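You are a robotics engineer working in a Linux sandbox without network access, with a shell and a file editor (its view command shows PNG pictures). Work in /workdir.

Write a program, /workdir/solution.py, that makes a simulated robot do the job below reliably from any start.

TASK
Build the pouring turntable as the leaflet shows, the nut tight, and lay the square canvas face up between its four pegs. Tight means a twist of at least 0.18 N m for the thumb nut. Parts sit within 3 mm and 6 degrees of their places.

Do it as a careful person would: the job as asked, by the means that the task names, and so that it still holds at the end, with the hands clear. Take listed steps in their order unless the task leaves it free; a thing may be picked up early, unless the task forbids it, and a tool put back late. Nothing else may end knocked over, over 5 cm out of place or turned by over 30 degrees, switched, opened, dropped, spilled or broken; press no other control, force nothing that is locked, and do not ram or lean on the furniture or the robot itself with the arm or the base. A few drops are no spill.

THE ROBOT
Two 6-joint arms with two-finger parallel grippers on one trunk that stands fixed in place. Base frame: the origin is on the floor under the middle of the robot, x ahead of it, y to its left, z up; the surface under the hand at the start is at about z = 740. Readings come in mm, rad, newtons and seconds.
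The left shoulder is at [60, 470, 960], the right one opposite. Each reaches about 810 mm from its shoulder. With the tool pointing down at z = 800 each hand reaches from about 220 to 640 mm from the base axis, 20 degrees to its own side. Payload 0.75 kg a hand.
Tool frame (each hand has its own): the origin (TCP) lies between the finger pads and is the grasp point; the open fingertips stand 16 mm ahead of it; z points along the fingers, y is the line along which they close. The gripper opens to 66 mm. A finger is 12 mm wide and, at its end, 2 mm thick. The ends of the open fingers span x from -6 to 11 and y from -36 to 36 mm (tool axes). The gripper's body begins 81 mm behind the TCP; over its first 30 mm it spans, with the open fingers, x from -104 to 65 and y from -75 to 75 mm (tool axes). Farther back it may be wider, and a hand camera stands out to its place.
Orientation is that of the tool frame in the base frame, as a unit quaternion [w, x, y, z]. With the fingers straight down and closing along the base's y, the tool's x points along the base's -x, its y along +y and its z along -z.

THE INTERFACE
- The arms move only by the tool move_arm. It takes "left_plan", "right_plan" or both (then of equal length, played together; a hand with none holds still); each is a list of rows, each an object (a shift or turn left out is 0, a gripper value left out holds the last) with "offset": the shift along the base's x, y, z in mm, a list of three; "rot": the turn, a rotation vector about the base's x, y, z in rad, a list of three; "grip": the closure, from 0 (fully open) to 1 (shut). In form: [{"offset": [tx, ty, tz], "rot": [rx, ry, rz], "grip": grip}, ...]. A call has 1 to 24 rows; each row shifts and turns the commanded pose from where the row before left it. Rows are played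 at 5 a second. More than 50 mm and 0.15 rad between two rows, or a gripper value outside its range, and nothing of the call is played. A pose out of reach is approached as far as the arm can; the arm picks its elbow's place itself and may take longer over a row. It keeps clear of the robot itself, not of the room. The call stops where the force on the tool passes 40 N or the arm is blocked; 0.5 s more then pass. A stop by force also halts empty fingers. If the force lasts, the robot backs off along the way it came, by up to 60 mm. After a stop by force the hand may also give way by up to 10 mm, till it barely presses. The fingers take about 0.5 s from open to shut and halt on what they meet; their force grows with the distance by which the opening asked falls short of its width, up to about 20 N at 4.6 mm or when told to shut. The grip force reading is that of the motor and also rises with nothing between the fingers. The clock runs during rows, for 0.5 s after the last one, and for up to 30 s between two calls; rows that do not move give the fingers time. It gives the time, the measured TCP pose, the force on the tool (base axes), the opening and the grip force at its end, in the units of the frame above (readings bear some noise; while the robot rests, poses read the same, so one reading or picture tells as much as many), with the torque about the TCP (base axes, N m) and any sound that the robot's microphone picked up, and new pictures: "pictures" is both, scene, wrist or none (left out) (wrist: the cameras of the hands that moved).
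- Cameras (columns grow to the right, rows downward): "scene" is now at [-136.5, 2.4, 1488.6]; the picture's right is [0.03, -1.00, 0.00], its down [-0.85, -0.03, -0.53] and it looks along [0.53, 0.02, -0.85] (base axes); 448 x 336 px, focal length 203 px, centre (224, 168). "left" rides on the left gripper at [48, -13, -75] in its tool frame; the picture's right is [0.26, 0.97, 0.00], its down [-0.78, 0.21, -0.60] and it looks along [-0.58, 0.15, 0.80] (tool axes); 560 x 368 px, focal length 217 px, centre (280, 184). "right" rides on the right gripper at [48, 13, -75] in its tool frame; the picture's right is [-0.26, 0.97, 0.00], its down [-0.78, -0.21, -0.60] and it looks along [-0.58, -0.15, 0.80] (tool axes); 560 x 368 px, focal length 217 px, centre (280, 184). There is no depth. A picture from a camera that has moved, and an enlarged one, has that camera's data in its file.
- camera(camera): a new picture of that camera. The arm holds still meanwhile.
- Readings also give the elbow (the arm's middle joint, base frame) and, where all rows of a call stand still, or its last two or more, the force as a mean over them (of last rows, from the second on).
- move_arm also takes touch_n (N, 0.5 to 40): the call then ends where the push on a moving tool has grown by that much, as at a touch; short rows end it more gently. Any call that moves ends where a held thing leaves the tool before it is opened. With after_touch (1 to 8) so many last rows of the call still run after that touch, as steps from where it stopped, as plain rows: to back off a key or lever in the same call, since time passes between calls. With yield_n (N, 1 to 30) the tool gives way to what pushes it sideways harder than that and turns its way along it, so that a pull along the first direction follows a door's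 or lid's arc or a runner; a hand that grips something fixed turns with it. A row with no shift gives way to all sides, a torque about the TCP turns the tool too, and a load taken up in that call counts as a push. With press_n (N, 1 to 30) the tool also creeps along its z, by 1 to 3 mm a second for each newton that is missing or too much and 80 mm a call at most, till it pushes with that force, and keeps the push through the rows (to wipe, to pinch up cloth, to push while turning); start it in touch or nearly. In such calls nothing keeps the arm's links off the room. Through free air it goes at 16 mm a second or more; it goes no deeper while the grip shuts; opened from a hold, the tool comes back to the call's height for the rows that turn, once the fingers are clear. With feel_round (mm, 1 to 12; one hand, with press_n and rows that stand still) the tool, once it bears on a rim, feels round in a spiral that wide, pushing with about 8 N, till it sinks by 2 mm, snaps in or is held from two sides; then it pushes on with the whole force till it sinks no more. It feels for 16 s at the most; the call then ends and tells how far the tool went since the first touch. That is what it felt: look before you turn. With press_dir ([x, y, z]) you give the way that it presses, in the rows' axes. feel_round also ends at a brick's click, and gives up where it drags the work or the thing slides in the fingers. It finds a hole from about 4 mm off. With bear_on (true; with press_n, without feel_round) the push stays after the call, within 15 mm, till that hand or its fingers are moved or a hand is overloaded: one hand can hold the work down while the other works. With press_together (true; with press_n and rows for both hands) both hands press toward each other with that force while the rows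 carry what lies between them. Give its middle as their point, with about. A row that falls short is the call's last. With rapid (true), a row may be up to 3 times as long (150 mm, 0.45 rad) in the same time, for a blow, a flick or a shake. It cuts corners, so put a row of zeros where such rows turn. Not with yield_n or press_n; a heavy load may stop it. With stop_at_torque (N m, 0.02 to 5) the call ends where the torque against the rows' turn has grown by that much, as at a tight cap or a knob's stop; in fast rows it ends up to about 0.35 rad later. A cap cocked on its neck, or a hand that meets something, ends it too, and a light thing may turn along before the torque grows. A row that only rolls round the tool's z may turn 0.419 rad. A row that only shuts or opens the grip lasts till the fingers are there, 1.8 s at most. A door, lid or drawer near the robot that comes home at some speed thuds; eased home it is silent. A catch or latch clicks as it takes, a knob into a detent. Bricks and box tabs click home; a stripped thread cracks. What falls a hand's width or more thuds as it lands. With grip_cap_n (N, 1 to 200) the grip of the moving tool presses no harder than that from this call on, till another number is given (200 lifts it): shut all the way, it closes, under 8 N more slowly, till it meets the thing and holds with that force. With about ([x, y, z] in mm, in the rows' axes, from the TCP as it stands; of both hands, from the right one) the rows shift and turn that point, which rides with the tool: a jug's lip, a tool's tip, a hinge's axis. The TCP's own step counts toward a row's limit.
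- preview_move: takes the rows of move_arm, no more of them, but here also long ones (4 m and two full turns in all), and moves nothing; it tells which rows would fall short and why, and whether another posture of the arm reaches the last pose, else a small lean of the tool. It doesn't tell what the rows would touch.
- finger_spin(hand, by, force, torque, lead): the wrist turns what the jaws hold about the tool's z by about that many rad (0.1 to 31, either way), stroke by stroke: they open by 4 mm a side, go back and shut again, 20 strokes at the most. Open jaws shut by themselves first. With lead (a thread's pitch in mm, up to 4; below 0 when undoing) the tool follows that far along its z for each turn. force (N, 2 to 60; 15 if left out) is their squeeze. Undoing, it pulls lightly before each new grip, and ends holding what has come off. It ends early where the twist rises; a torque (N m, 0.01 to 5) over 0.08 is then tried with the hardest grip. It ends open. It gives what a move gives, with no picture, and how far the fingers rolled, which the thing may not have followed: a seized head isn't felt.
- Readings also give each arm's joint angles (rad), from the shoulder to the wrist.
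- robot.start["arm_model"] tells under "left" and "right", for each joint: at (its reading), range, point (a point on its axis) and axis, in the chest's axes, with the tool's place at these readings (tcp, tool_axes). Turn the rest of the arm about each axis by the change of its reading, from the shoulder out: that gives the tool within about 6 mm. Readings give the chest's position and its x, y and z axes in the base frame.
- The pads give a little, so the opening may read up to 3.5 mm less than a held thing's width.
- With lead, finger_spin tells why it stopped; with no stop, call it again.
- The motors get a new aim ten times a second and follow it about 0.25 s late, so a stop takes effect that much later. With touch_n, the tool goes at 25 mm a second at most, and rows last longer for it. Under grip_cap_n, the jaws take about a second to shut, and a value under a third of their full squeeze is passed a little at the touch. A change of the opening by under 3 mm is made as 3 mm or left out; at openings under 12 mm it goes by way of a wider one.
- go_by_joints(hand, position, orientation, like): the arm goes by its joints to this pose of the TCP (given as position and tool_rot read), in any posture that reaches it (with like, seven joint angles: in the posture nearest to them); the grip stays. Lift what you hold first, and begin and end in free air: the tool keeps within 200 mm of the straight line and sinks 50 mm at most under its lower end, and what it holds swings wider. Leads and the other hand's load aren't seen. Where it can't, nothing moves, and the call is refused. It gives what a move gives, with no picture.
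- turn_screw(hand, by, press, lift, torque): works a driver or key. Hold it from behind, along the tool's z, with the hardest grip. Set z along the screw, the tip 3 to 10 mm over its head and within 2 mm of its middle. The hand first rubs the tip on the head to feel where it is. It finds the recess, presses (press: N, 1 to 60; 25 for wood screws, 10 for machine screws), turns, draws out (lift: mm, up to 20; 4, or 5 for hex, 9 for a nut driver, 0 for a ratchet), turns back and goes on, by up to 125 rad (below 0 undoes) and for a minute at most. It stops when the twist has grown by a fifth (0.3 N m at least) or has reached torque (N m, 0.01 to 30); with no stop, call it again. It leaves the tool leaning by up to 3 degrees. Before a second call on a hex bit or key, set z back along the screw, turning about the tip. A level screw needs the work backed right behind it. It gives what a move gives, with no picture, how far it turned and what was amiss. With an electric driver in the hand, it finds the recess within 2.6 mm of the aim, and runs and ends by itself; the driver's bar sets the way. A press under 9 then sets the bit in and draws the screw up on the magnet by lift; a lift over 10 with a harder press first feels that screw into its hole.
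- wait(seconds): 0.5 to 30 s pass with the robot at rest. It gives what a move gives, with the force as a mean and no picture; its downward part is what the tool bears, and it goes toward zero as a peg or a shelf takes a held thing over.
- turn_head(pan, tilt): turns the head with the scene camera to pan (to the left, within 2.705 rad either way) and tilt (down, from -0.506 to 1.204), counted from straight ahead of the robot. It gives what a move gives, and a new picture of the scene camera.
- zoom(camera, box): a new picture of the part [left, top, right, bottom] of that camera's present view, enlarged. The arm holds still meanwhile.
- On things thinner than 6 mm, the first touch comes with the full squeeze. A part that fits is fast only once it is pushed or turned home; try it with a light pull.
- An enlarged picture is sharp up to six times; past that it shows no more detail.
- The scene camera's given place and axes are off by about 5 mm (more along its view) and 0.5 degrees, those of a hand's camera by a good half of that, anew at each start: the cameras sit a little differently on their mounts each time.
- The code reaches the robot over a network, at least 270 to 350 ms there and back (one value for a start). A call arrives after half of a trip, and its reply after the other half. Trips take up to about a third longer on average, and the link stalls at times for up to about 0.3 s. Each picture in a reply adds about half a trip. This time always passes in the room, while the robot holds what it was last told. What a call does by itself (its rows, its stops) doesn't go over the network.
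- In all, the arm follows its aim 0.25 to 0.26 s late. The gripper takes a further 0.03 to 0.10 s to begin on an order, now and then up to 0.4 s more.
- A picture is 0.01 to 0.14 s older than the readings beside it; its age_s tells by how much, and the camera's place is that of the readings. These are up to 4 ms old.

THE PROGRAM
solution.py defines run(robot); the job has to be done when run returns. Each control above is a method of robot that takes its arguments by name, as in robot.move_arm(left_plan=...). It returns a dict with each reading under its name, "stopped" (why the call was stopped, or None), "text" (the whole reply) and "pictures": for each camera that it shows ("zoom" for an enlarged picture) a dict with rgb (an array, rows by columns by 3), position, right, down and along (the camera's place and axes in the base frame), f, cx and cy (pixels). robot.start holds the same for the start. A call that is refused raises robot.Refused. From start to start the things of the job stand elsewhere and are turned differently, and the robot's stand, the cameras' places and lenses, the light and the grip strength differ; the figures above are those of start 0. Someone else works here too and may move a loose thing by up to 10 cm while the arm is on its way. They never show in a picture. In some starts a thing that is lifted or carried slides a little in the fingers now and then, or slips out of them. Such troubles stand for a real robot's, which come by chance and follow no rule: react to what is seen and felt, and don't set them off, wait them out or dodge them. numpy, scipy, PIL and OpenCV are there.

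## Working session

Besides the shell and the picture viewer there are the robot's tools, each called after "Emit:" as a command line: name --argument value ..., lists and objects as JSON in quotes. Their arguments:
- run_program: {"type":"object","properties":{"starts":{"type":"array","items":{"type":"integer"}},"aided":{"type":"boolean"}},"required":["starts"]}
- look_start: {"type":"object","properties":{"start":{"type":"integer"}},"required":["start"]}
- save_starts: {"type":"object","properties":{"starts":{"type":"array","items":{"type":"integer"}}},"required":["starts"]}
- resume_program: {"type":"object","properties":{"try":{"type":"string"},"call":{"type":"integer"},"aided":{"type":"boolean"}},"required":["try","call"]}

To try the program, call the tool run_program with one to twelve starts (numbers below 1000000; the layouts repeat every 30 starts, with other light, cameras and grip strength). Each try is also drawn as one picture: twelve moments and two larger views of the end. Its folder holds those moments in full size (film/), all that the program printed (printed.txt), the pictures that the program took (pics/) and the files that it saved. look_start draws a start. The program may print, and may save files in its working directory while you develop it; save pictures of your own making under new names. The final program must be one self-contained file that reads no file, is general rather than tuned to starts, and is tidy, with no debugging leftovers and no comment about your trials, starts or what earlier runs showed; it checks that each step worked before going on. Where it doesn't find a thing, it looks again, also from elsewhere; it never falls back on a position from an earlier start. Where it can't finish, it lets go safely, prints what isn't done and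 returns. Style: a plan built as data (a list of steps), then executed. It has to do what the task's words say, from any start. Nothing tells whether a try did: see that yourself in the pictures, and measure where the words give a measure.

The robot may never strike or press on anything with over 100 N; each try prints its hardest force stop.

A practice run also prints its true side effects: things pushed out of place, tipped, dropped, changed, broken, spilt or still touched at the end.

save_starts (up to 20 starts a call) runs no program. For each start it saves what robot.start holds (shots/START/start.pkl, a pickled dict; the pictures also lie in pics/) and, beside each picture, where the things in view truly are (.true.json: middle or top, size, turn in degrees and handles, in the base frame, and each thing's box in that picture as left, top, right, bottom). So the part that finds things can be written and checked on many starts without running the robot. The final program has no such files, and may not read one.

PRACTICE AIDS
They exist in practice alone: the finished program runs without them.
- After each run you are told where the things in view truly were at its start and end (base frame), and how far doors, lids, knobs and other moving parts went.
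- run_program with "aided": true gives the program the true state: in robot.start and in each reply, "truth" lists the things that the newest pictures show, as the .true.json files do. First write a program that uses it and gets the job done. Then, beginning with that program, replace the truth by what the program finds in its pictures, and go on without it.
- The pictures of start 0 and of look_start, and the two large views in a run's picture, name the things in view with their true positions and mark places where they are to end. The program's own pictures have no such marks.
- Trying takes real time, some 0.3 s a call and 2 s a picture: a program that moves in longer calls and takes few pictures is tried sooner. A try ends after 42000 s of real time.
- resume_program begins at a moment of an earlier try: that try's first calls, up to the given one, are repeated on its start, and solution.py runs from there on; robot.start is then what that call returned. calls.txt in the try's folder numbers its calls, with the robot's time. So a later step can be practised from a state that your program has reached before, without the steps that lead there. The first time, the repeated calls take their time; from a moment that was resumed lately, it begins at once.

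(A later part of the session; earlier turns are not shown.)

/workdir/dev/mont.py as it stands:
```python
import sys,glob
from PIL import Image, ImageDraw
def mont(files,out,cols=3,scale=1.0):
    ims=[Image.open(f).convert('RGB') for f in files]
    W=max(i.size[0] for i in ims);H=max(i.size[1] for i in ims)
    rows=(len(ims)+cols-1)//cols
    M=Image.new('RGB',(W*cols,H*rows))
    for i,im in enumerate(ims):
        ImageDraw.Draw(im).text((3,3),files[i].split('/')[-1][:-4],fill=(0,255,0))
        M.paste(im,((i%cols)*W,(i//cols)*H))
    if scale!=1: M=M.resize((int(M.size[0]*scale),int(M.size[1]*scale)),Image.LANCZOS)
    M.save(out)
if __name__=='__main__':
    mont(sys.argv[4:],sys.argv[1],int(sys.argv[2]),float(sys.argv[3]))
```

```bash
cd /workdir && cat src/50_world.py | head -420; cat dev/lg.sh dev/sum.sh dev/truth.py dev/calls.py
```

```text
# ---------------------------------------------------------------- the estimate of the world

class Frame:
    """A pose, known up to a twist in its own axes, that rides on a parent frame."""

    def __init__(self, world, parent, local, spread):
        self.world, self.parent, self.local = world, parent, local
        self.slots = world.add(self, spread)

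    @property
    def pose(self):
        return self.local if self.parent is None else self.parent.pose @ self.local

    def jacobian(self):
        """How the frame moves, as a twist in the base frame, with each entry of the filter."""
        J = np.zeros((6, len(self.world.covariance))) if self.parent is None else self.parent.jacobian()
        J[:, self.slots] += adjoint(self.pose)
        return J

    def correct(self, change):
        self.local = self.local @ from_twist(change)


class Flange:
    """Where an arm truly ends: its base is shifted and its joints read off by fixed amounts."""

    def __init__(self, world, arm):
        self.world, self.arm, self.local = world, arm, np.zeros(9)
        self.slots = world.add(self, [5, 5, 5, 0.012, 0.015, 0.025, 0.045, 0.045, 0.05])
        self.key = self.known = None

    def state(self):
        key = (self.arm.q.tobytes(), self.local.tobytes())
        if key != self.key:
            q, base = self.arm.q + self.local[3:], self.local[:3]
            self.key = key
            self.known = pose(t=base) @ self.arm.kinematics.tool(q), self.arm.kinematics.jacobian(q, -base)
        return self.known

    @property
    def pose(self):
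        return self.state()[0]

    def jacobian(self):
        J = np.zeros((6, len(self.world.covariance)))
        J[:, self.slots] = np.c_[np.eye(6)[:, :3], self.state()[1]]
        return J

    def correct(self, change):
        self.local = self.local + change


class Thing(Frame):
    def __init__(self, world, name, shape, parent=None):
        super().__init__(world, parent, np.eye(4), np.zeros(6))
        self.name, self.shape, self.known = name, shape, parent is not None
        self.makes_way = parent is not None     # true of a gripper that is not busy

    @property
    def root(self):
        """The lowest of the things that this one is mounted on."""
        return self.parent.root if isinstance(self.parent, Thing) else self


@dataclass
class Match:
    """How a thing's model fits a picture."""
    score: float = 0.0
    seen: float = 0.0       # the share of its edges that is in view
    surprise: float = 0.0   # how far it is from where it was expected, in standard deviations
    good: bool = False
    pose: np.ndarray = None

    def __bool__(self):
        return bool(self.good)


class World:
    """The Kalman filter over all frames."""

    def __init__(self):
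        self.frames, self.things, self.covariance = [], [], np.zeros((0, 0))

    def add(self, frame, spread):
        old = len(self.covariance)
        self.covariance = np.pad(self.covariance, (0, len(spread)))
        self.covariance[old:, old:] = np.diag(np.square(spread))
        self.frames.append(frame)
        if isinstance(frame, Thing):
            self.things.append(frame)
        return slice(old, old + len(spread))

    def loosen(self, frame, spread, axes=None):
        """Adds doubt about a frame; axes is the pose, in that frame, in which spread is meant."""
        A = np.eye(len(spread)) if axes is None else adjoint(axes)
        self.covariance[frame.slots, frame.slots] += A @ np.diag(np.square(spread)) @ A.T

    def put(self, thing, parent, local, spread, axes=None):
        """Gives a thing a new place, forgetting the old one."""
        thing.parent, thing.local, thing.known = parent, local, True
        self.covariance[thing.slots] = self.covariance[:, thing.slots] = 0
        self.loosen(thing, spread, axes)

    def hand_over(self, thing, parent):
        """Lets a thing ride on another frame from where it is."""
        T, J = thing.pose, thing.jacobian()
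        F = np.eye(len(self.covariance))
        F[thing.slots] = adjoint(inverse(T)) @ (J if parent is None else J - parent.jacobian())
        self.covariance = F @ self.covariance @ F.T
        thing.parent, thing.local = parent, T if parent is None else inverse(parent.pose) @ T

    def pin(self, thing, axis, value, spread):
        """Takes in that one coordinate of a thing on its parent is known."""
        column = self.covariance[:, thing.slots.start + axis]
        gain = column / (column[thing.slots.start + axis] + spread ** 2)
        self.covariance = self.covariance - np.outer(gain, column)
        self.restore(self.snapshot(), gain * (value - thing.local[axis, 3]))

    def fade(self, frame, spread, keep):
        """Lets a frame's estimate fade toward none, with that spread."""
        frame.local = from_twist(keep * to_twist(frame.local))
        self.covariance[frame.slots] *= keep
        self.covariance[:, frame.slots] *= keep
        self.loosen(frame, np.array(spread) * math.sqrt(1 - keep ** 2))

    def snapshot(self):
        return [frame.local for frame in self.frames]

    def restore(self, snapshot, change=None):
        for frame, local in zip(self.frames, snapshot):
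            frame.local = local
            if change is not None:
                frame.correct(change[frame.slots])

    @staticmethod
    def relative(thing, other):
        """How the thing moves against another frame, in its own axes, with each entry of the filter."""
        return adjoint(inverse(thing.pose)) @ (thing.jacobian() - other.jacobian())

    def in_sight(self, view, points, skip=()):
        """Which points of the base frame are in the picture and not behind something."""
        camera = view.camera.pose
        visible = view.shows(apply(inverse(camera), points))
        for other in self.things:
            if other in skip or not other.known or not visible.any():
                continue
            back = inverse(other.pose)
            near, eye = apply(back, points[visible]), apply(back, camera[:3, 3])
            rays = eye - near
            share = np.clip(-(near * rays).sum(1) / (rays * rays).sum(1), 0, 1)
            if np.linalg.norm(near + share[:, None] * rays, axis=1).min() > other.shape.radius + other.shape.height:
                continue
            grow = 1.0 if other.name == "gripper" else -0.12
            visible[visible] = ~np.any([solid.hides(near, rays, grow) for solid in other.shape.solids], 0)
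        return visible

    def outline(self, view, thing):
        """Points and tangents of the thing's edges that should be seen, and their share of all."""
        shape, flip = thing.shape, np.eye(4)
        if shape.reverse and apply(inverse(thing.pose), view.camera.pose[:3, 3])[2] < 0:
            shape, flip = SHAPES[shape.reverse], shift(z=shape.height) @ turn_x(math.pi)
        eye = apply(inverse(thing.pose @ flip), view.camera.pose[:3, 3])
        density = view.focal / max(np.linalg.norm(eye), 30) / 4
        counts = [int(np.clip(edge.length * density, 4, 70)) for edge in shape.edges]
        samples = [edge.sample((np.arange(n) + 0.5) / n, eye) for edge, n in zip(shape.edges, counts)]
        points, tangents = (np.vstack(part) for part in zip(*samples))
        if thing.name == "gripper":
            facing = np.ones(len(points), bool)
        else:
            facing = ~np.any([solid.hides(points, eye - points, -0.12) for solid in shape.solids], 0)
        lengths = np.repeat([edge.length / n for edge, n in zip(shape.edges, counts)], counts)[facing]
        points, tangents = apply(flip, points[facing]), tangents[facing] @ flip[:3, :3].T
        visible = self.in_sight(view, apply(thing.pose, points), skip=[thing])
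        return points[visible], tangents[visible], lengths[visible].sum() / (lengths.sum() + 1e-9)

    @staticmethod
    def linearise(view, M, points, tangents):
        """Pixels and normals of edge points, and how the pixels move with a twist of the thing."""
        at = apply(M, points)
        lens = np.zeros((len(at), 2, 3))
        lens[:, 0, 0] = lens[:, 1, 1] = 1
        lens[:, :, 2] = -at[:, :2] / at[:, 2:]
        lens = lens * (view.focal / at[:, 2])[:, None, None] @ M[:3, :3]
        along = np.einsum("nij,nj->ni", lens, tangents)
        normals = np.c_[-along[:, 1], along[:, 0]] / (np.linalg.norm(along, axis=1)[:, None] + 1e-9)
        motion = np.concatenate([lens, np.cross(points[:, None], lens)], axis=2)
        return view.project(at), normals, motion, np.einsum("ni,nij->nj", normals, motion)

    @staticmethod
    def sweep(view, pixels, normals, motion, rows, doubt):
        """Searches the likely twists on a grid; gives the best and the grid's step in pixels."""
        values, vectors = np.linalg.eigh(doubt)
        root = vectors * np.sqrt(np.maximum(values, 0))
        _, spreads, ways = np.linalg.svd(rows @ root / math.sqrt(len(rows)), full_matrices=False)
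        spreads, ways = spreads[:6], ways[:6]
        if spreads[0] < 1.5:
            return None, 0.0
        step = 1.5
        while np.prod(2 * np.floor(3.2 * spreads / step) + 1) > 6000:
            step *= 1.25
        ranges = [np.arange(-n, n + 1) * step / max(s, 1e-9)
                  for s, n in zip(spreads, np.floor(3.2 * spreads / step))]
        grid = np.stack(np.meshgrid(*ranges), -1).reshape(-1, len(ranges))
        grid = grid[np.linalg.norm(grid, axis=1) < 3.6]
        twists = grid @ ways @ root.T
        some = np.linspace(0, len(pixels) - 1, min(len(pixels), 200)).astype(int)
        moved = pixels[some] + np.einsum("nij,kj->kni", motion[some], twists)
        support = view.edge_support(moved, normals[some], min(6, max(1, round(step * 0.6))))
        return twists[(support - 0.006 * (grid ** 2).sum(1)).argmax()], step

    def align(self, view, things):
        """Finds roughly how a camera stands, from all these things at once."""
        for _ in range(3):
            parts = []
            for thing in things:
                points, tangents, _ = self.outline(view, thing)
                if len(points) >= 8:
                    M, H = inverse(view.camera.pose) @ thing.pose, self.relative(thing, view.camera)
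                    pixels, normals, motion, rows = self.linearise(view, M, points, tangents)
                    parts.append((pixels, normals, motion @ H, rows @ H))
            if len(parts) < 3:
                return
            pixels, normals, motion, rows = map(np.concatenate, zip(*parts))
            P = self.covariance
            if ((rows @ P) * rows).sum(1).mean() < 4 ** 2:
                return
            change, step = self.sweep(view, pixels, normals, motion, rows, P)
            information = rows.T @ rows / len(rows) / (0.7 * step) ** 2
            self.restore(self.snapshot(), change)
            P = np.linalg.solve(np.eye(len(P)) + P @ information, P)
            self.covariance = (P + P.T) / 2

    def fit(self, view, thing, search=None, commit=True):
        """Fits the thing's edges to a picture and, if they fit, learns from it.

        search is the spread of the search in the thing's axes, if not that of the filter.
        """
        points, tangents, seen = self.outline(view, thing)
        if len(points) < 12 or (thing.parent is None and seen < (0.08 if search is None else 0.15)):
            return Match()
        eye = apply(inverse(thing.pose), view.camera.pose[:3, 3])
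        pixel = np.linalg.norm(eye) / view.focal
        size = min(thing.shape.radius, 40)
        slack = np.diag([0.05 ** 2 + (0.15 * pixel) ** 2] * 3 + [(0.1 / size) ** 2 + (0.3 * pixel / size) ** 2] * 3)
        slack[:3, :3] += np.outer(eye, eye) * ((0.02 ** 2 + (0.15 * pixel) ** 2) / size ** 2)
        slack += np.diag(np.square(view.camera.SLACK))
        before, P = self.snapshot(), self.covariance
        change, own = np.zeros(len(P)), np.zeros(6)
        H = self.relative(thing, view.camera)
        doubt = H @ P @ H.T + slack if search is None else np.diag(np.square(search))
        spreads, sweeps = [2.5, 1.8, 1.3, 1.0, 1.0], 3
        while spreads:
            M = inverse(view.camera.pose) @ thing.pose @ from_twist(own)
            pixels, normals, motion, rows = self.linearise(view, M, points, tangents)
            twist, step = self.sweep(view, pixels, normals, motion, rows, doubt) if sweeps else (None, 0)
            if twist is not None:
                information = rows.T @ rows / len(rows) / (0.4 * step) ** 2
                pull = information @ twist
                doubt = doubt @ np.linalg.inv(np.eye(6) + information / 4 @ doubt)
                sweeps -= 1
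            else:
                sweeps, spread = 0, spreads.pop(0)
                distance, weight = view.nearest_edges(pixels, normals, spread)
                information = rows.T @ (rows * weight[:, None]) / spread ** 2
                pull = rows.T @ (weight * distance) / spread ** 2
            H = self.relative(thing, view.camera)
            prior = H @ P @ H.T + slack
            gain = np.linalg.inv(np.eye(6) + information @ prior)
            push = gain @ (pull + information @ (H @ change + own))
            change, own = P @ H.T @ push, slack @ push
            self.restore(before, change)
            if sweeps or len(spreads) == 3:
                points, tangents, _ = self.outline(view, thing)
                if len(points) < 12:
                    self.restore(before)
                    return Match(seen=seen)
        match = Match(float(weight.mean()), seen, math.sqrt(max(push @ prior @ push, 0)), pose=thing.pose)
        any_colour = thing.shape.colour in METALS and (search is None or match.score > 0.72)
        match.good = (match.score > 0.33 and match.surprise < 6
                      and (any_colour or self.has_colour(view, thing, search is not None))
                      and not (thing.name in ARMS and thing.root is thing and self.has_slid(view, thing)))
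        if match.good and commit:
            P = P - P @ H.T @ gain @ information @ H @ P
            self.covariance = (P + P.T) / 2
        else:
            self.restore(before)
        return match

    def has_colour(self, view, thing, sought):
        """Whether a thing shows its colour. One that is merely followed passes if its face is out of sight."""
        shape = thing.shape
        if not shape.colour or thing.name == "leaflet":
            return True
        x, y = np.mgrid[-1:1:11j, -1:1:11j].reshape(2, -1) * np.array(shape.face[:2])[:, None]
        on_face = shape.covers(x, y, -1.5) & (np.hypot(x, y) > shape.inner + 1)
        points = apply(thing.pose, np.c_[x, y, 0 * x + shape.face[2]][on_face])
        seen = self.in_sight(view, points)
        if sought and seen.sum() < 6:
            seen = self.in_sight(view, points, [thing])
        if seen.sum() < 6:
            return not sought
        return shows_colour(view.colours(points[seen]), shape.colour, False).mean() > 0.4

    def has_slid(self, view, arm):
        """Whether the fit of a cross arm has slid along it, so that the colour stays the same across one of its ends."""
        eye = apply(inverse(arm.pose), view.camera.pose[:3, 3])
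        near_face = 14 * (eye[2] > 7)
        for end in (-100, 100):
            level = near_face if eye[0] / end < 1.1 else 14 - near_face
            inside, beyond = (apply(arm.pose, np.array([(x, y, z) for y in (-9, 0, 9)]))
                              for x, z in ((0.94 * end, near_face), (1.1 * end, level)))
            a, b = (view.project(apply(inverse(view.camera.pose), points)) for points in (inside, beyond))
            plain = self.in_sight(view, inside, [arm]) & self.in_sight(view, beyond, [arm])
            plain &= np.linalg.norm(a - b, axis=1) > 5
            if plain.sum() >= 2:
                change = np.log((view.colours(inside[plain]) + 2) / (view.colours(beyond[plain]) + 2))
                if np.linalg.norm(change, axis=1).max() < 0.3:
                    dlog('   slid', arm.name, end, np.linalg.norm(change, axis=1), _err(arm))
                    return True
        return False

    def notch_evidence(self, view, arm, T):
        """How much better the middle of a cross arm at this pose fits a notch than a plain face."""
        face = T if tilt(T) < math.pi / 2 else T @ shift(z=14) @ turn_x(math.pi)
        edges = [Line((-13, y, 0), (13, y, 0)) for y in (-15, 15)] + [Circle(4.5, 0)]
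        points, tangents = map(np.vstack, zip(*(edge.sample(np.arange(12) / 12, None) for edge in edges)))
        supports = []
        for level in (face @ shift(z=6.7), face @ shift(z=14)):
            pixels, normals, *_ = self.linearise(view, inverse(view.camera.pose) @ level, points, tangents)
            supports.append(view.nearest_edges(pixels, normals, 1.2)[1])
        return np.mean((supports[0] - supports[1]) * self.in_sight(view, apply(face @ shift(z=10), points), [arm]))

    def balance(self, view):
        """Sets a picture's colour gains by the bare table; False if too little of it is seen."""
        camera = view.camera.pose
        pixels = np.mgrid[0.05:0.95:24j, 0.05:0.95:16j].reshape(2, -1).T * view.size
        rays = np.c_[(pixels - view.centre) / view.focal, np.ones(len(pixels))] @ camera[:3, :3].T
        rays = rays[rays[:, 2] < -0.1]
        points = camera[:3, 3] + rays * ((TABLE + 0.5 - camera[2, 3]) / rays[:, 2:])
        points = points[(np.abs(points[:, 0] - 410) < 210) & (np.abs(points[:, 1]) < 480)]
        points = points[self.in_sight(view, points)]
        if len(points) < 30:
            return False
        view.gains = np.ones(3)
        view.gains = np.array([140, 95, 65]) / np.maximum(np.median(view.colours(points), 0), 5)
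        return True

    def candidates(self, view, thing, level, support):
        """Places at which a thing that stands on that level might be, by its colour, best first."""
        shape = thing.shape
        cell = 1.5 if shape.radius < 30 else 3.0
        x, y = np.mgrid[150:798:cell, -552:552:cell]
        points = np.stack([x, y, np.full(x.shape, level + shape.face[2] + 0.5)], -1)
        eye, stride = view.camera.pose[:3, 3], round(6 / cell)
        some = points[stride // 2::stride, stride // 2::stride]
        rays = some.reshape(-1, 3) - eye
        ground = [other for other in self.things if other.shape.colour == "wood"
                  or support and other.root is support.root and other.shape.colour != shape.colour]
        valid = self.in_sight(view, eye + rays * (TABLE - eye[2]) / rays[:, 2:], skip=ground + [thing])
        valid &= view.focal > 0.42 * np.linalg.norm(rays, axis=1)
        valid = np.kron(valid.reshape(some.shape[:2]), np.ones((stride, stride), bool)).ravel()
        points = points.reshape(-1, 3)
        valid[valid] = view.shows(apply(inverse(view.camera.pose), points[valid]))
        if valid.sum() < 50:
            return []
        hit = np.zeros(x.size, np.float32)
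        hit[valid] = shows_colour(view.colours(points[valid]), shape.colour, True)
        if hit.sum() * cell ** 2 < 0.5 * shape.face[0] * shape.face[1]:
            return []
        hit, valid = hit.reshape(x.shape), valid.reshape(x.shape).astype(np.float32)
        rim = min(20, 0.3 * shape.radius + 3)
        half = int((shape.radius + 2 * rim) / cell)
        u, v = np.mgrid[-half:half + 1, -half:half + 1] * cell
        best, yaws = np.full(x.shape, -1.0), np.zeros(x.shape)
        angles = np.arange(0, shape.period, 8 / shape.radius) if shape.period else [0.0]
        for yaw in np.arange(-0.5, 0.5, 0.03) if thing.name == "leaflet" else angles:
            a, b = u * math.cos(yaw) + v * math.sin(yaw), v * math.cos(yaw) - u * math.sin(yaw)
            inside = shape.covers(a, b) & (np.hypot(a, b) >= shape.inner)
            around = shape.covers(a, b, rim + 2) & ~shape.covers(a, b, 2)
            if thing.name == "leaflet":
                inside, around = inside & (a > 0), (inside & (a < -3)) | (around & (a > 0) & (a < shape.face[0]))
            (sum_in, seen_in), (sum_out, seen_out) = (
                [cv2.filter2D(image, -1, (mask / mask.sum()).astype(np.float32), borderType=cv2.BORDER_CONSTANT)
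                 for image in (hit, valid)] for mask in (inside, around))
            score = sum_in / (seen_in + 0.03) - 0.8 * sum_out / (seen_out + 0.03)
            score = np.where(seen_in > 0.45, score, -1)
            yaws[score > best] = yaw
            best = np.maximum(best, score)
        found = []
        while len(found) < 4 and best.max() > 0.3:
            at = np.unravel_index(best.argmax(), best.shape)
            found.append(shift(x[at], y[at], level) @ turn_z(yaws[at]))
            best[np.hypot(x - x[at], y - y[at]) < shape.radius] = -1
        return found


#!/bin/bash
# lg.sh run [from-pattern] [width]
sed -n "/${2:-== put the thrust}/,\$p" /workdir/runs/$1/log.txt | grep -v "^  File\|^     *[~^]\|^    [a-zA-Z]\|Traceback" | sed 's/stopped in row //; s/; the commanded pose is now the measured one//; s/, or is held from two sides//' | cut -c1-${3:-230}
#!/bin/bash
# sum.sh run : steps with troubles
for d in /workdir/runs/$1_start*; do echo "## $(basename $d): strokes $(grep -c '   stroke' $d/log.txt), press downs $(grep -c '^press down' $d/log.txt), felt $(grep -c '   felt' $d/log.txt)"
awk '/^== / && !/recover/{s=substr($0,4,40)} /^#[0-9]+/{c=$1} /TROUBLE|Error/{print "  " c " [" s "] " $0} /STOPPED/ && !/sank|twist|torque/{print "  " substr($0,1,110)} /^(relay|drag|shove)/{print "  " c " " $0}' $d/log.txt | cut -c1-190 | uniq | head -${2:-14}; done
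import sys,pickle
log=pickle.load(open(f'runs/{sys.argv[1]}/log.pkl','rb'));last=None
for i,(n,k,r) in enumerate(log):
    t=r.get('truth')
    if t and r.get('pictures') and int(sys.argv[3])<=i<=int(sys.argv[4]):
        t=t.get('things',t) if isinstance(t,dict) else t
        x=[([round(c) for c in a['centre']],a['yaw'],a.get('tilt')) for a in t if sys.argv[2] in a['name']]
        if x and x!=last: print(i,x);last=x
import sys,pickle,numpy as np
exec(open('src/10_geometry.py').read());np.set_printoptions(linewidth=220,suppress=True,precision=1)
log=pickle.load(open(f'runs/{sys.argv[1]}/log.pkl','rb'));a,b=int(sys.argv[2]),int(sys.argv[3]);last={}
for i,(n,kw,r) in enumerate(log[:b+1]):
    for h in SIDES:
        if h+'_position' not in r: continue
        T=pose(from_quaternion(r[h+'_tool_rot']),r[h+'_position']);q=np.array(r[h+'_joint angles'])[[0,1,3,4,5,6]]
        if i>=a and h+'_plan' in kw:
            c=np.sum([np.r_[x.get('offset',[0]*3),x.get('rot',[0]*3)] for x in kw[h+'_plan']],0);s=step_between(last[h][0],T)
            print(i,h[0],len(kw[h+'_plan']),'cmd',c[:3],(c[3:]*1e3).round(),'got',s[:3],(s[3:]*1e3).round(),'dq',((q-last[h][1])*1e3).round(),'F',np.round(r[h+'_force']),'gap',r[h+'_finger_gap'],r['stopped'] or '')
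        last[h]=T,q
    if i>=a and n!='move_arm': print(i,n,r.get('text','')[:int(sys.argv[4]) if len(sys.argv)>4 else 0])
print({h:last[h][1].round(2).tolist() for h in last})
```

```bash
cd /workdir && grep -n "==\|TROUBLE" runs/087_start128/log.txt | cut -c1-200; ls runs/087_start128 | head -80
```

```text
1:== find the parts 
47:== put the thrust bearing on the spindle bearing
63:== put the hub on the spindle hub
79:== slide the foot within reach of both hands hub
80:== put the blue arm on the stud blue arm
86:!! TROUBLE the right hand was stopped: stopped in row 6 (right hand): the held thing left the tool; the commanded pose is now the measured one
87:== recover
95:== put the blue arm on the stud blue arm
110:!! TROUBLE the right hand was stopped: stopped in row 12 (right hand): the held thing left the tool; the commanded pose is now the measured one
111:== recover
130:== put the blue arm on the stud blue arm
147:!! TROUBLE the blue arm is not between the fingers
148:== recover
152:== put the blue arm on the stud blue arm
155:!! TROUBLE no blue arm is to be found
156:== recover
168:== put the blue arm on the stud blue arm
173:!! TROUBLE the blue arm cannot be brought to its place
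174:== recover
178:== put the blue arm on the stud blue arm
182:!! TROUBLE no blue arm is to be found
calls.txt
film
film.png
log.pkl
log.txt
ov004.jpg
ov005.jpg
ov006.jpg
ov007.jpg
ov008.jpg
ov009.jpg
ov010.jpg
ov011.jpg
ov012.jpg
ov013.jpg
ov014.jpg
ov015.jpg
ov016.jpg
ov017.jpg
ov018.jpg
ov020.jpg
ov021.jpg
ov022.jpg
ov023.jpg
ov024.jpg
ov025.jpg
ov026.jpg
ov027.jpg
ov028.jpg
ov032.jpg
ov033.jpg
ov035.jpg
ov036.jpg
ov040.jpg
ov041.jpg
ov043.jpg
ov045.jpg
ov047.jpg
ov048.jpg
ov052.jpg
ov053.jpg
ov058.jpg
ov059.jpg
ov061.jpg
ov066.jpg
ov067.jpg
pics
printed.txt
solution.py
state_0_0.pkl
state_111_3.pkl
state_111_4.pkl
state_133_4.pkl
state_166_4.pkl
state_189_4.pkl
state_205_4.pkl
state_216_4.pkl
state_24_1.pkl
state_65_2.pkl
```

```bash
cd /workdir && sed -n 79,200p runs/087_start128/log.txt | cut -c1-250; python3 dev/truth.py 087_start128 "blue" 0 260 | cut -c1-160
```

```text
== slide the foot within reach of both hands hub
== put the blue arm on the stud blue arm
move blue arm right 1.4 lean 0.15
#115 pic27 right: foot 0.66/1.5(0.4,-5.4,0.4), peg 0.41/3.3, *blue arm 0.81/1.5(-0.1,-4.9,-0.4)
#119 pic28 right: foot 0.58/1.0(0.3,-5.6,0.4), peg! 0.30/1.3, *blue arm 0.79/0.6(-0.2,-5.1,-0.4)
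   left [-0.12  0.55  0.64]
#125 STOPPED stopped in row 6 (right hand): the held thing left the tool; the commanded pose is now the measured one
!! TROUBLE the right hand was stopped: stopped in row 6 (right hand): the held thing left the tool; the commanded pose is now the measured one
== recover
#133 pic32 scene: foot 0.80/0.5(0.4,-5.7,0.4)
#133 pic32 scene: foot 0.78/0.9(0.6,-5.8,0.4)
#133 pic32 scene: foot 0.73/0.3(0.7,-5.9,0.4)
   slid blue arm -100 [0.07 0.25 0.17] (-7.7,96.6,-0.0)
   slid blue arm -100 [0.   0.03 0.02] (9.7,-105.7,-0.0)
  merit 0.87 tilt 0
  discover blue arm [ 271. -214.  740.] (-0.2,-5.7,-0.0) (0, 0):0.87
== put the blue arm on the stud blue arm
#136 pic33 right: 
   slid blue arm 100 [0.18 0.16 0.3 ] (9.2,-107.8,-0.0)
   slid blue arm 100 [0.11 0.12] (-2.8,1.9,15.3)
   slid blue arm 100 [0.05 0.05] (-5.5,12.9,31.6)
   slid blue arm 100 [0.03 0.2  0.03] (-5.9,12.4,30.5)
   slid blue arm 100 [0.21 0.15 0.21] (8.9,-105.6,-0.0)
   slid blue arm 100 [0.13 0.11] (-4.8,13.4,30.4)
  merit 0.79 tilt 0
  discover blue arm [ 271. -214.  740.] (0.3,-5.6,-0.0) (0, 0):0.79 (0, 1):0.37!
move blue arm right 1.37 lean 0.15
#140 pic35 right: foot 0.67/1.2(0.5,-5.8,0.4), *blue arm 0.80/1.0(0.0,-5.9,-0.1)
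#144 pic36 right: foot 0.63/1.1(0.6,-5.8,0.5), *blue arm 0.78/0.8(0.0,-5.9,-0.2)
   left [0.1  0.48 1.19]
#151 STOPPED stopped in row 12 (right hand): the held thing left the tool; the commanded pose is now the measured one
!! TROUBLE the right hand was stopped: stopped in row 12 (right hand): the held thing left the tool; the commanded pose is now the measured one
== recover
#158 pic40 scene: foot 0.80/0.5(0.6,-5.9,0.5)
#158 pic40 scene: foot 0.78/0.8(0.7,-6.0,0.5)
#158 pic40 scene: foot 0.71/0.3(0.7,-6.0,0.5)
  discover blue arm None  (0, 0):0.34
  merit 0.42 tilt 128
  discover peg [ 318. -222.  782.] (-11.3,-14.6,7.3) (4, 0):0.38 (0, 0):0.49! (0, 1):0.18! (16, 0):0.40 (16, 1):0.39 (16, 2):0.40 (16, 3):0.42
  lead blue arm [ 316. -118.  800.]
#161 pic41 right: foot 0.71/1.4(0.7,-5.6,0.5)
   slid blue arm -100 [0.11 0.07] (-69.1,72.9,-22.0)
  discover blue arm None  (0, 0):0.37
  lead blue arm [ 294. -156.  740.]
#164 pic43 right: pink arm 0.81/3.1, foot 0.72/1.4(0.7,-5.3,0.5), peg! 0.26/0.8
   slid blue arm -100 [0.09 0.09 0.25] (16.6,-14.9,-21.7)
   slid blue arm 100 [0.06 0.1  0.09] (-58.0,59.3,-21.8)
   slid blue arm -100 [0.07 0.1  0.06] (-57.9,59.2,-21.8)
   slid blue arm 100 [0.1  0.11 0.12] (69.8,-81.2,8.9)
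  merit 0.48 tilt 10
  discover blue arm [ 283. -149.  755.] (-0.4,-6.0,-7.4) (0, 0):0.48 (0, 1):0.24
== put the blue arm on the stud blue arm
#168 pic45 right: foot 0.74/2.5(-0.2,-6.7,0.5), peg! 0.26/1.2
   slid blue arm 100 [0.09 0.02 0.24] (13.9,-18.5,-21.8)
   slid blue arm -100 [0.09 0.05 0.14] (-56.8,57.4,-21.8)
   slid blue arm 100 [0.26 0.07 0.12] (-74.3,69.6,-5.0)
   slid blue arm 100 [0.12 0.04] (3.9,-14.3,9.5)
   slid blue arm -100 [0.05 0.04 0.24] (15.0,-17.1,-21.7)
   slid blue arm 100 [0.24 0.03 0.05] (14.9,-17.0,-21.7)
   slid blue arm 100 [0.08 0.1 ] (5.1,-11.1,9.9)
   slid blue arm -100 [0.04 0.08 0.16] (17.1,-13.7,-21.7)
   slid blue arm 100 [0.17 0.08 0.04] (17.1,-13.7,-21.7)
  merit 0.48 tilt 10
  discover blue arm [ 282. -150.  758.] (-1.3,-6.7,-4.5) (0, 0):0.48 (0, 1):0.26
move blue arm right 0.98 lean 0.15
#172 pic47 right: foot 0.63/0.7(-0.2,-6.7,0.5), *blue arm 0.53/1.5(-1.5,-6.6,-4.5)
#175 pic48 right: foot 0.54/0.3(-0.4,-6.9,0.5), *blue arm 0.39/2.6(-1.8,-6.5,-4.9)
   left [-0.21 -0.69 -0.51]
!! TROUBLE the blue arm is not between the fingers
== recover
#189 pic52 scene: foot 0.80/0.6(-0.4,-6.9,0.5)
#189 pic52 scene: foot 0.78/0.9(-0.5,-7.0,0.5)
#189 pic52 scene: blue arm 0.47/3.2, foot 0.73/0.5(-0.6,-7.2,0.5)
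== put the blue arm on the stud blue arm
#192 pic53 right: pink arm 0.84/3.2, foot 0.72/2.1(-0.6,-6.6,0.5), peg 0.48/3.8
  discover blue arm None  (0, 0):0.36! (0, 1):0.33!
!! TROUBLE no blue arm is to be found
== recover
#201 pic58 scene: foot 0.80/0.5(-0.5,-6.6,0.5)
#201 pic58 scene: foot 0.78/0.7(-0.5,-6.6,0.5)
#201 pic58 scene: foot 0.72/0.3(-0.4,-6.6,0.5)
   slid blue arm -100 [0.14 0.28] (7.2,-16.1,-19.0)
  discover blue arm None  (0, 0):0.29
  lead blue arm [ 276. -144.  754.]
#203 pic59 right: foot 0.68/1.2(-0.4,-6.4,0.5)
   slid blue arm 100 [0.13 0.15] (1.9,-20.8,12.4)
   slid blue arm 100 [0.16 0.17] (2.7,-21.4,12.5)
  merit 0.41 tilt 180
  discover blue arm [ 265. -142.  754.] (-14.9,1.4,-18.9) (0, 0):0.41 (0, 1):0.30!
== put the blue arm on the stud blue arm
#207 pic61 right: foot 0.69/1.3(-0.3,-6.4,0.5)
   slid blue arm 100 [0.11 0.26] (2.4,-20.7,12.7)
  merit 0.41 tilt 180
  discover blue arm [ 267. -142.  754.] (-13.1,1.1,-18.8) (0, 0):0.41
!! TROUBLE the blue arm cannot be brought to its place
== recover
#216 pic66 scene: foot 0.80/0.5(-0.3,-6.5,0.4)
#216 pic66 scene: foot 0.78/0.7(-0.2,-6.5,0.5)
#216 pic66 scene: foot 0.71/0.4(-0.2,-6.5,0.5)
== put the blue arm on the stud blue arm
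#219 pic67 right: foot 0.49/1.0(-0.1,-6.4,0.4)
   slid blue arm 100 [0.09 0.04] (2.2,-22.0,12.5)
  discover blue arm None  (0, 0):0.35 (0, 1):0.22!
!! TROUBLE no blue arm is to be found
0 [([271, -212, 747], -89.0, 0)]
130 [([271, -208, 747], -85.0, 0)]
155 [([282, -143, 769], -48.0, 142)]
186 [([280, -143, 766], -44.0, 96)]
```

View /workdir/runs/087_start128/film.png

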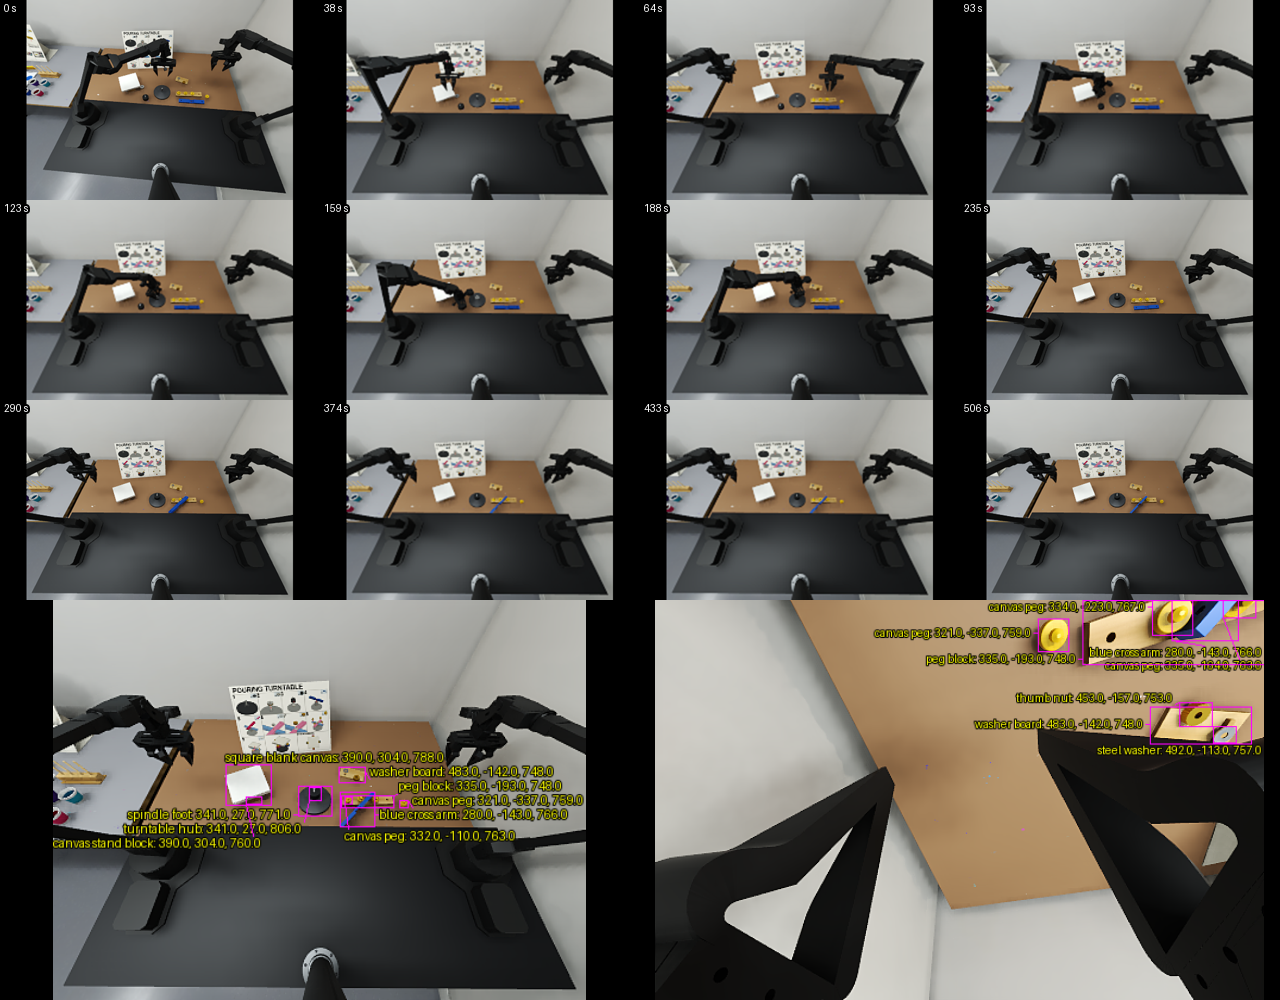

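```bash
cd /workdir && ls runs/087_start128/ov0[4-6]*.jpg; python3 dev/mont.py /tmp/m.png 2 1.1 runs/087_start128/ov043.jpg runs/087_start128/ov047.jpg runs/087_start128/ov048.jpg runs/087_start128/ov053.jpg runs/087_start128/ov059.jpg runs/087_start128/ov067.jpg; python3 dev/calls.py 087_start128 118 186 | cut -c1-200
```

```text
runs/087_start128/ov040.jpg
runs/087_start128/ov041.jpg
runs/087_start128/ov043.jpg
runs/087_start128/ov045.jpg
runs/087_start128/ov047.jpg
runs/087_start128/ov048.jpg
runs/087_start128/ov052.jpg
runs/087_start128/ov053.jpg
runs/087_start128/ov058.jpg
runs/087_start128/ov059.jpg
runs/087_start128/ov061.jpg
runs/087_start128/ov066.jpg
runs/087_start128/ov067.jpg
118 r 1 cmd [-0.8 -0.1 -2.7] [-1.  1. -2.] got [-0.4 -0.7 -3.3] [ 0. -0. -6.] dq [  0.   7.   3.   0. -10.   5.] F [1. 0. 2.] gap 45.0 
119 camera 
120 r 1 cmd [-0.2  0.6 -4.1] [ 3.  1. -0.] got [-0.2 -0.4 -4. ] [0. 0. 0.] dq [  0.  10.   2.  -2. -11.   5.] F [ 1. -0.  2.] gap 45.0 
121 r 1 cmd [-0.   1.  -3.5] [ 5.  0. -0.] got [-0.8 -0.6 -4.4] [-1.  1. -3.] dq [ 0. 12.  0. -1. -9.  4.] F [ 0. -2.  3.] gap 45.0 
122 r 1 cmd [ 0.6  1.5 -0.2] [ 7. -3.  0.] got [ 0.8  1.2 -0.5] [ 4. -1.  0.] dq [ 0.  0.  0.  1. -8.  0.] F [ 0. -0.  2.] gap 45.0 
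123 r 2 cmd [0 0 0] [0. 0. 0.] got [ 0.5  0.4 -0.2] [ 4. -1.  0.] dq [ 0.  0.  2. -1. -4.  0.] F [2. 3. 5.] gap 29.4 
124 r 5 cmd [ 6.6  8.3 47.3] [ 29. -24.  -2.] got [ 1.3  3.  39.4] [11. -6. -4.] dq [   0. -103.  -13.   19.  101.  -21.] F [-0.  0. -6.] gap 29.4 
125 r 24 cmd [ 60.7 227.3  84.1] [ -17.  -71. 2006.] got [ 9.7 14.  94.1] [ 23. -14.  92.] dq [   4. -178. -124.   17.  262. -128.] F [ 0.  1. -0.] gap 0.0 stopped in row 6 (right hand): the held thin
126 l 1 cmd [ 0.7 -0.2 -0.3] [ 0.  3. -1.] got [0. 0. 0.] [0. 0. 0.] dq [-2.  0.  0.  0.  0.  0.] F [-1.  0. -1.] gap 63.1 
127 r 1 cmd [-0.2  0.  -0.3] [-2.  1.  1.] got [-0.1  0.   0. ] [0. 0. 0.] dq [0. 0. 0. 0. 0. 0.] F [ 1.  1. -0.] gap 0.0 
128 r 8 cmd [-3.6  3.5 58.2] [ 16. -12.  -1.] got [-2.1  1.  52. ] [ 0. -6. -5.] dq [  8. -78. -82.   4. 159.  -3.] F [ 1.  1. -3.] gap 0.0 
129 r 18 cmd [  50.3 -262.9   39.1] [  134.   -56. -1668.] got [  49.2 -256.4   46.1] [  120.   -92. -1651.] dq [-853. -365.  246.   92.   42.  766.] F [6. 1. 2.] gap 0.0 
130 turn_head 
131 zoom 
132 zoom 
133 zoom 
134 r 2 cmd [0 0 0] [0. 0. 0.] got [-1.1 -0.5 -0.5] [ -2.   2. -10.] dq [ 0. -2.  4. -1.  2. 10.] F [ 2. -0. -1.] gap 65.7 
135 r 16 cmd [ -50.2  244.  -142.8] [ -4.  17. 532.] got [ -48.9  241.6 -138.4] [ 11.  -2. 524.] dq [ 777.  451.  -13.    3. -435.  264.] F [1. 1. 3.] gap 65.7 
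136 camera 
137 zoom 
138 r 2 cmd [0 0 0] [0. 0. 0.] got [-2.2 -1.  -2.5] [-7. 11. -2.] dq [ 2.  3.  4.  5.  0. -2.] F [-3. -3.  1.] gap 44.7 
139 r 15 cmd [ -9.    0.5 -51.1] [-199.   61. 1128.] got [ -6.4   1.8 -48.4] [-156.   86. 1134.] dq [  82.  168.  -38. -145.  -14. -955.] F [ 1. -0.  2.] gap 44.7 
140 camera 
141 r 1 cmd [ 0.9 -0.9 -7.7] [ -1.   7. -10.] got [-1.3 -0.4 -9.1] [-0.  6. -0.] dq [  0.  22.   5.   2. -21.   2.] F [-0. -0.  2.] gap 44.7 
142 r 2 cmd [  1.9   0.3 -20.6] [ 2.  1. -3.] got [  0.2  -0.6 -19.7] [-4.  4. -0.] dq [ -4.  55.   0.  -5. -50.   9.] F [-1.  0.  2.] gap 44.7 
143 r 1 cmd [ 0.2  0.9 -3.7] [ 4. -1. -3.] got [ 1.8  1.4 -3.4] [12. -5. -1.] dq [ -3.   8.   0.   0. -20.   0.] F [-0.  1.  3.] gap 44.7 
144 camera 
145 r 1 cmd [-0.8  0.2 -4. ] [ 1.  4. -1.] got [-0.6 -0.1 -4.9] [ 1.  7. -2.] dq [  0.  12.   0.   3. -12.   0.] F [-0.  0.  3.] gap 44.7 
146 r 1 cmd [-0.4  0.3 -2.5] [ 2.  2. -0.] got [-0.4 -0.7 -2.2] [-1.  1. -0.] dq [ 0.  7.  0.  0. -3.  0.] F [-0. -0.  2.] gap 44.7 
147 r 1 cmd [-0.   0.9 -0.8] [5. 0. 0.] got [-0.3  0.  -1.7] [-1.  1. -0.] dq [ 0.  6.  0.  0. -4.  0.] F [-0. -2.  3.] gap 44.7 
148 r 1 cmd [ 0.2  0.9 -0.1] [ 5. -1.  0.] got [ 0.1  0.6 -0.4] [ 3. -3. -3.] dq [-2.  0.  0.  2. -3.  2.] F [ 0. -1.  4.] gap 44.7 
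149 r 2 cmd [0 0 0] [0. 0. 0.] got [ 0.2  0.1 -0.1] [ 3.  6. -2.] dq [-2.  0.  0.  5. -2. -6.] F [ 0. -1.  6.] gap 29.4 
150 r 5 cmd [ 5.7  7.2 47.2] [ 30. -24.  -2.] got [ 2.8  3.5 38.3] [ 7. -7. -5.] dq [  0. -98. -16.  16. 103. -17.] F [-0. -1. -5.] gap 29.4 
151 r 24 cmd [ 60.3 222.9  85.4] [ -29.  -66. 1938.] got [40.2 88.  99.3] [ 40.  16. 697.] dq [  44.    5. -424.   19.  318. -705.] F [-2. -2.  0.] gap 0.0 stopped in row 12 (right hand): the held thi
152 l 1 cmd [-0.5 -0.  -0.7] [ 0.  2. -1.] got [ 0.3 -0.4  0.1] [0. 0. 0.] dq [0. 0. 0. 0. 0. 0.] F [3. 0. 2.] gap 63.1 
153 r 1 cmd [-0.1  0.3  0.8] [ 2. -2.  1.] got [ 0.7  1.3 -0.1] [ 6. -2.  0.] dq [ 0.  0.  0.  0. -7.  0.] F [4. 4. 1.] gap 0.0 
154 r 24 cmd [  17.3 -339.7   88.7] [  173.   -11. -2347.] got [  18.  -336.2   93.7] [  131.   -66. -2339.] dq [-901. -628.  469.   98.  148. 1398.] F [6. 1. 2.] gap 0.0 
155 turn_head 
156 zoom 
157 zoom 
158 zoom 
159 r 2 cmd [0 0 0] [0. 0. 0.] got [-1.2 -0.9 -0.8] [ -2.  -0. -12.] dq [-2. -5.  7.  0. -2. 12.] F [ 4. -0.  0.] gap 66.0 
160 r 17 cmd [ -9.  344.9 -79. ] [ -20.   14. 1058.] got [ -5.  343.6 -76.2] [  -5.   17. 1052.] dq [ 849.  652. -572.    0.  -68. -201.] F [-0.  0.  3.] gap 66.0 
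161 camera 
162 zoom 
163 r 8 cmd [-26.5 -36.9 -63.2] [-3.  3. 10.] got [-30.2 -39.4 -61.8] [-2. -1. 13.] dq [   3.  -52.  318.   -5. -267.    0.] F [2. 2. 3.] gap 66.0 
164 camera 
165 zoom 
166 r 18 cmd [  36.6 -303.7  139.3] [   25.   -12. -1060.] got [  36.5 -301.5  135. ] [    0.   -18. -1053.] dq [-839. -590.  256.    0.  328.  203.] F [7. 1. 2.] gap 66.0 
167 r 17 cmd [ -46.5  313.9 -122.7] [ -16.   22. 1056.] got [ -43.7  314.  -118. ] [  -0.   18. 1047.] dq [ 872.  578. -304.    3. -267. -169.] F [0. 1. 2.] gap 66.0 
168 camera 
169 zoom 
170 r 2 cmd [0 0 0] [0. 0. 0.] got [-0.9 -1.8 -3.9] [-9.  9.  2.] dq [0. 9. 0. 0. 5. 0.] F [1. 0. 2.] gap 45.0 
171 r 17 cmd [-10.7  -8.2 -48.9] [ -33. -154. 1277.] got [-10.6  -7.  -45.3] [  -5.  -98. 1284.] dq [   35.    -4.   205.   -82.  -324. -1185.] F [1. 1. 3.] gap 45.0 
172 camera 
173 r 1 cmd [-0.1 -0.8 -8.4] [ 9. -6.  1.] got [-0.5 -0.1 -9.7] [11. -5. -2.] dq [  0.  18.  15.  -1. -44.   5.] F [1. 1. 2.] gap 45.0 
174 r 2 cmd [ -0.2  -1.5 -21.9] [-4.  0.  5.] got [ -0.1  -2.8 -22.9] [-7. -6.  8.] dq [  0.  52.  16. -25. -66.  17.] F [1. 1. 3.] gap 45.0 
175 camera 
176 r 1 cmd [ 0.2  2.2 -3.8] [11. -1.  1.] got [-0.5  1.8 -4.4] [10.  2. -1.] dq [  0.  12.   2.   9. -19.  -5.] F [1. 1. 3.] gap 45.0 
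177 r 1 cmd [ 0.5  0.6 -3.9] [ 3. -2.  0.] got [ 0.5  0.5 -3.3] [ 2. -1.  2.] dq [  0.   9.   0.  -4. -13.   3.] F [ 0. -2.  4.] gap 45.0 
178 r 1 cmd [-0.   0.2 -1.6] [1. 0. 0.] got [ 0.1  1.  -1.5] [ 9. -4. -0.] dq [  0.   2.   3.   0. -17.   2.] F [1. 1. 3.] gap 45.0 
179 r 2 cmd [0 0 0] [0. 0. 0.] got [-0.7  0.3 -0.1] [3. 1. 1.] dq [ 0.  0.  2.  6.  0. -5.] F [-0.  0.  2.] gap 6.2 
180 r 2 cmd [0 0 0] [0. 0. 0.] got [ 0.4 -0.3 -0.3] [-1. -2.  2.] dq [ 0.  0.  0. -6. -2.  3.] F [2. 2. 4.] gap 45.2 
181 l 1 cmd [0.6 0.1 0.6] [-0. -1.  0.] got [0. 0. 0.] [0. 0. 0.] dq [0. 2. 0. 0. 0. 0.] F [-0.  1. -1.] gap 63.1 
182 r 1 cmd [1.9 2.  3. ] [ 7. -5. -1.] got [-0.8 -1.7 -0.3] [-12.   3.  -2.] dq [0. 1. 0. 0. 9. 0.] F [-3. -5.  2.] gap 45.2 
183 r 7 cmd [-8.9 -7.3 55.1] [11. -8.  4.] got [-5.3 -5.7 52.8] [  8. -12.  -3.] dq [   9. -155.   19.   11.  122.   -5.] F [ 4.  6. -3.] gap 45.2 
184 r 24 cmd [  62.8 -301.4  156.2] [  131.   159. -2335.] got [  63.2 -296.4  160. ] [  119.   103. -2321.] dq [-908. -529.   37.   85.  611. 1337.] F [6. 1. 1.] gap 45.2 
185 r 2 cmd [0. 0. 0.] [0. 0. 0.] got [-0.5  0.   0. ] [ 0.  2. -0.] dq [-1. -2.  1.  0.  2.  0.] F [6. 1. 0.] gap 45.2 
186 turn_head 
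{'left': [0.1, -0.27, 2.12, -0.08, 1.26, 0.08], 'right': [0.12, -0.24, 2.08, -0.04, 1.3, 0.14]}
```

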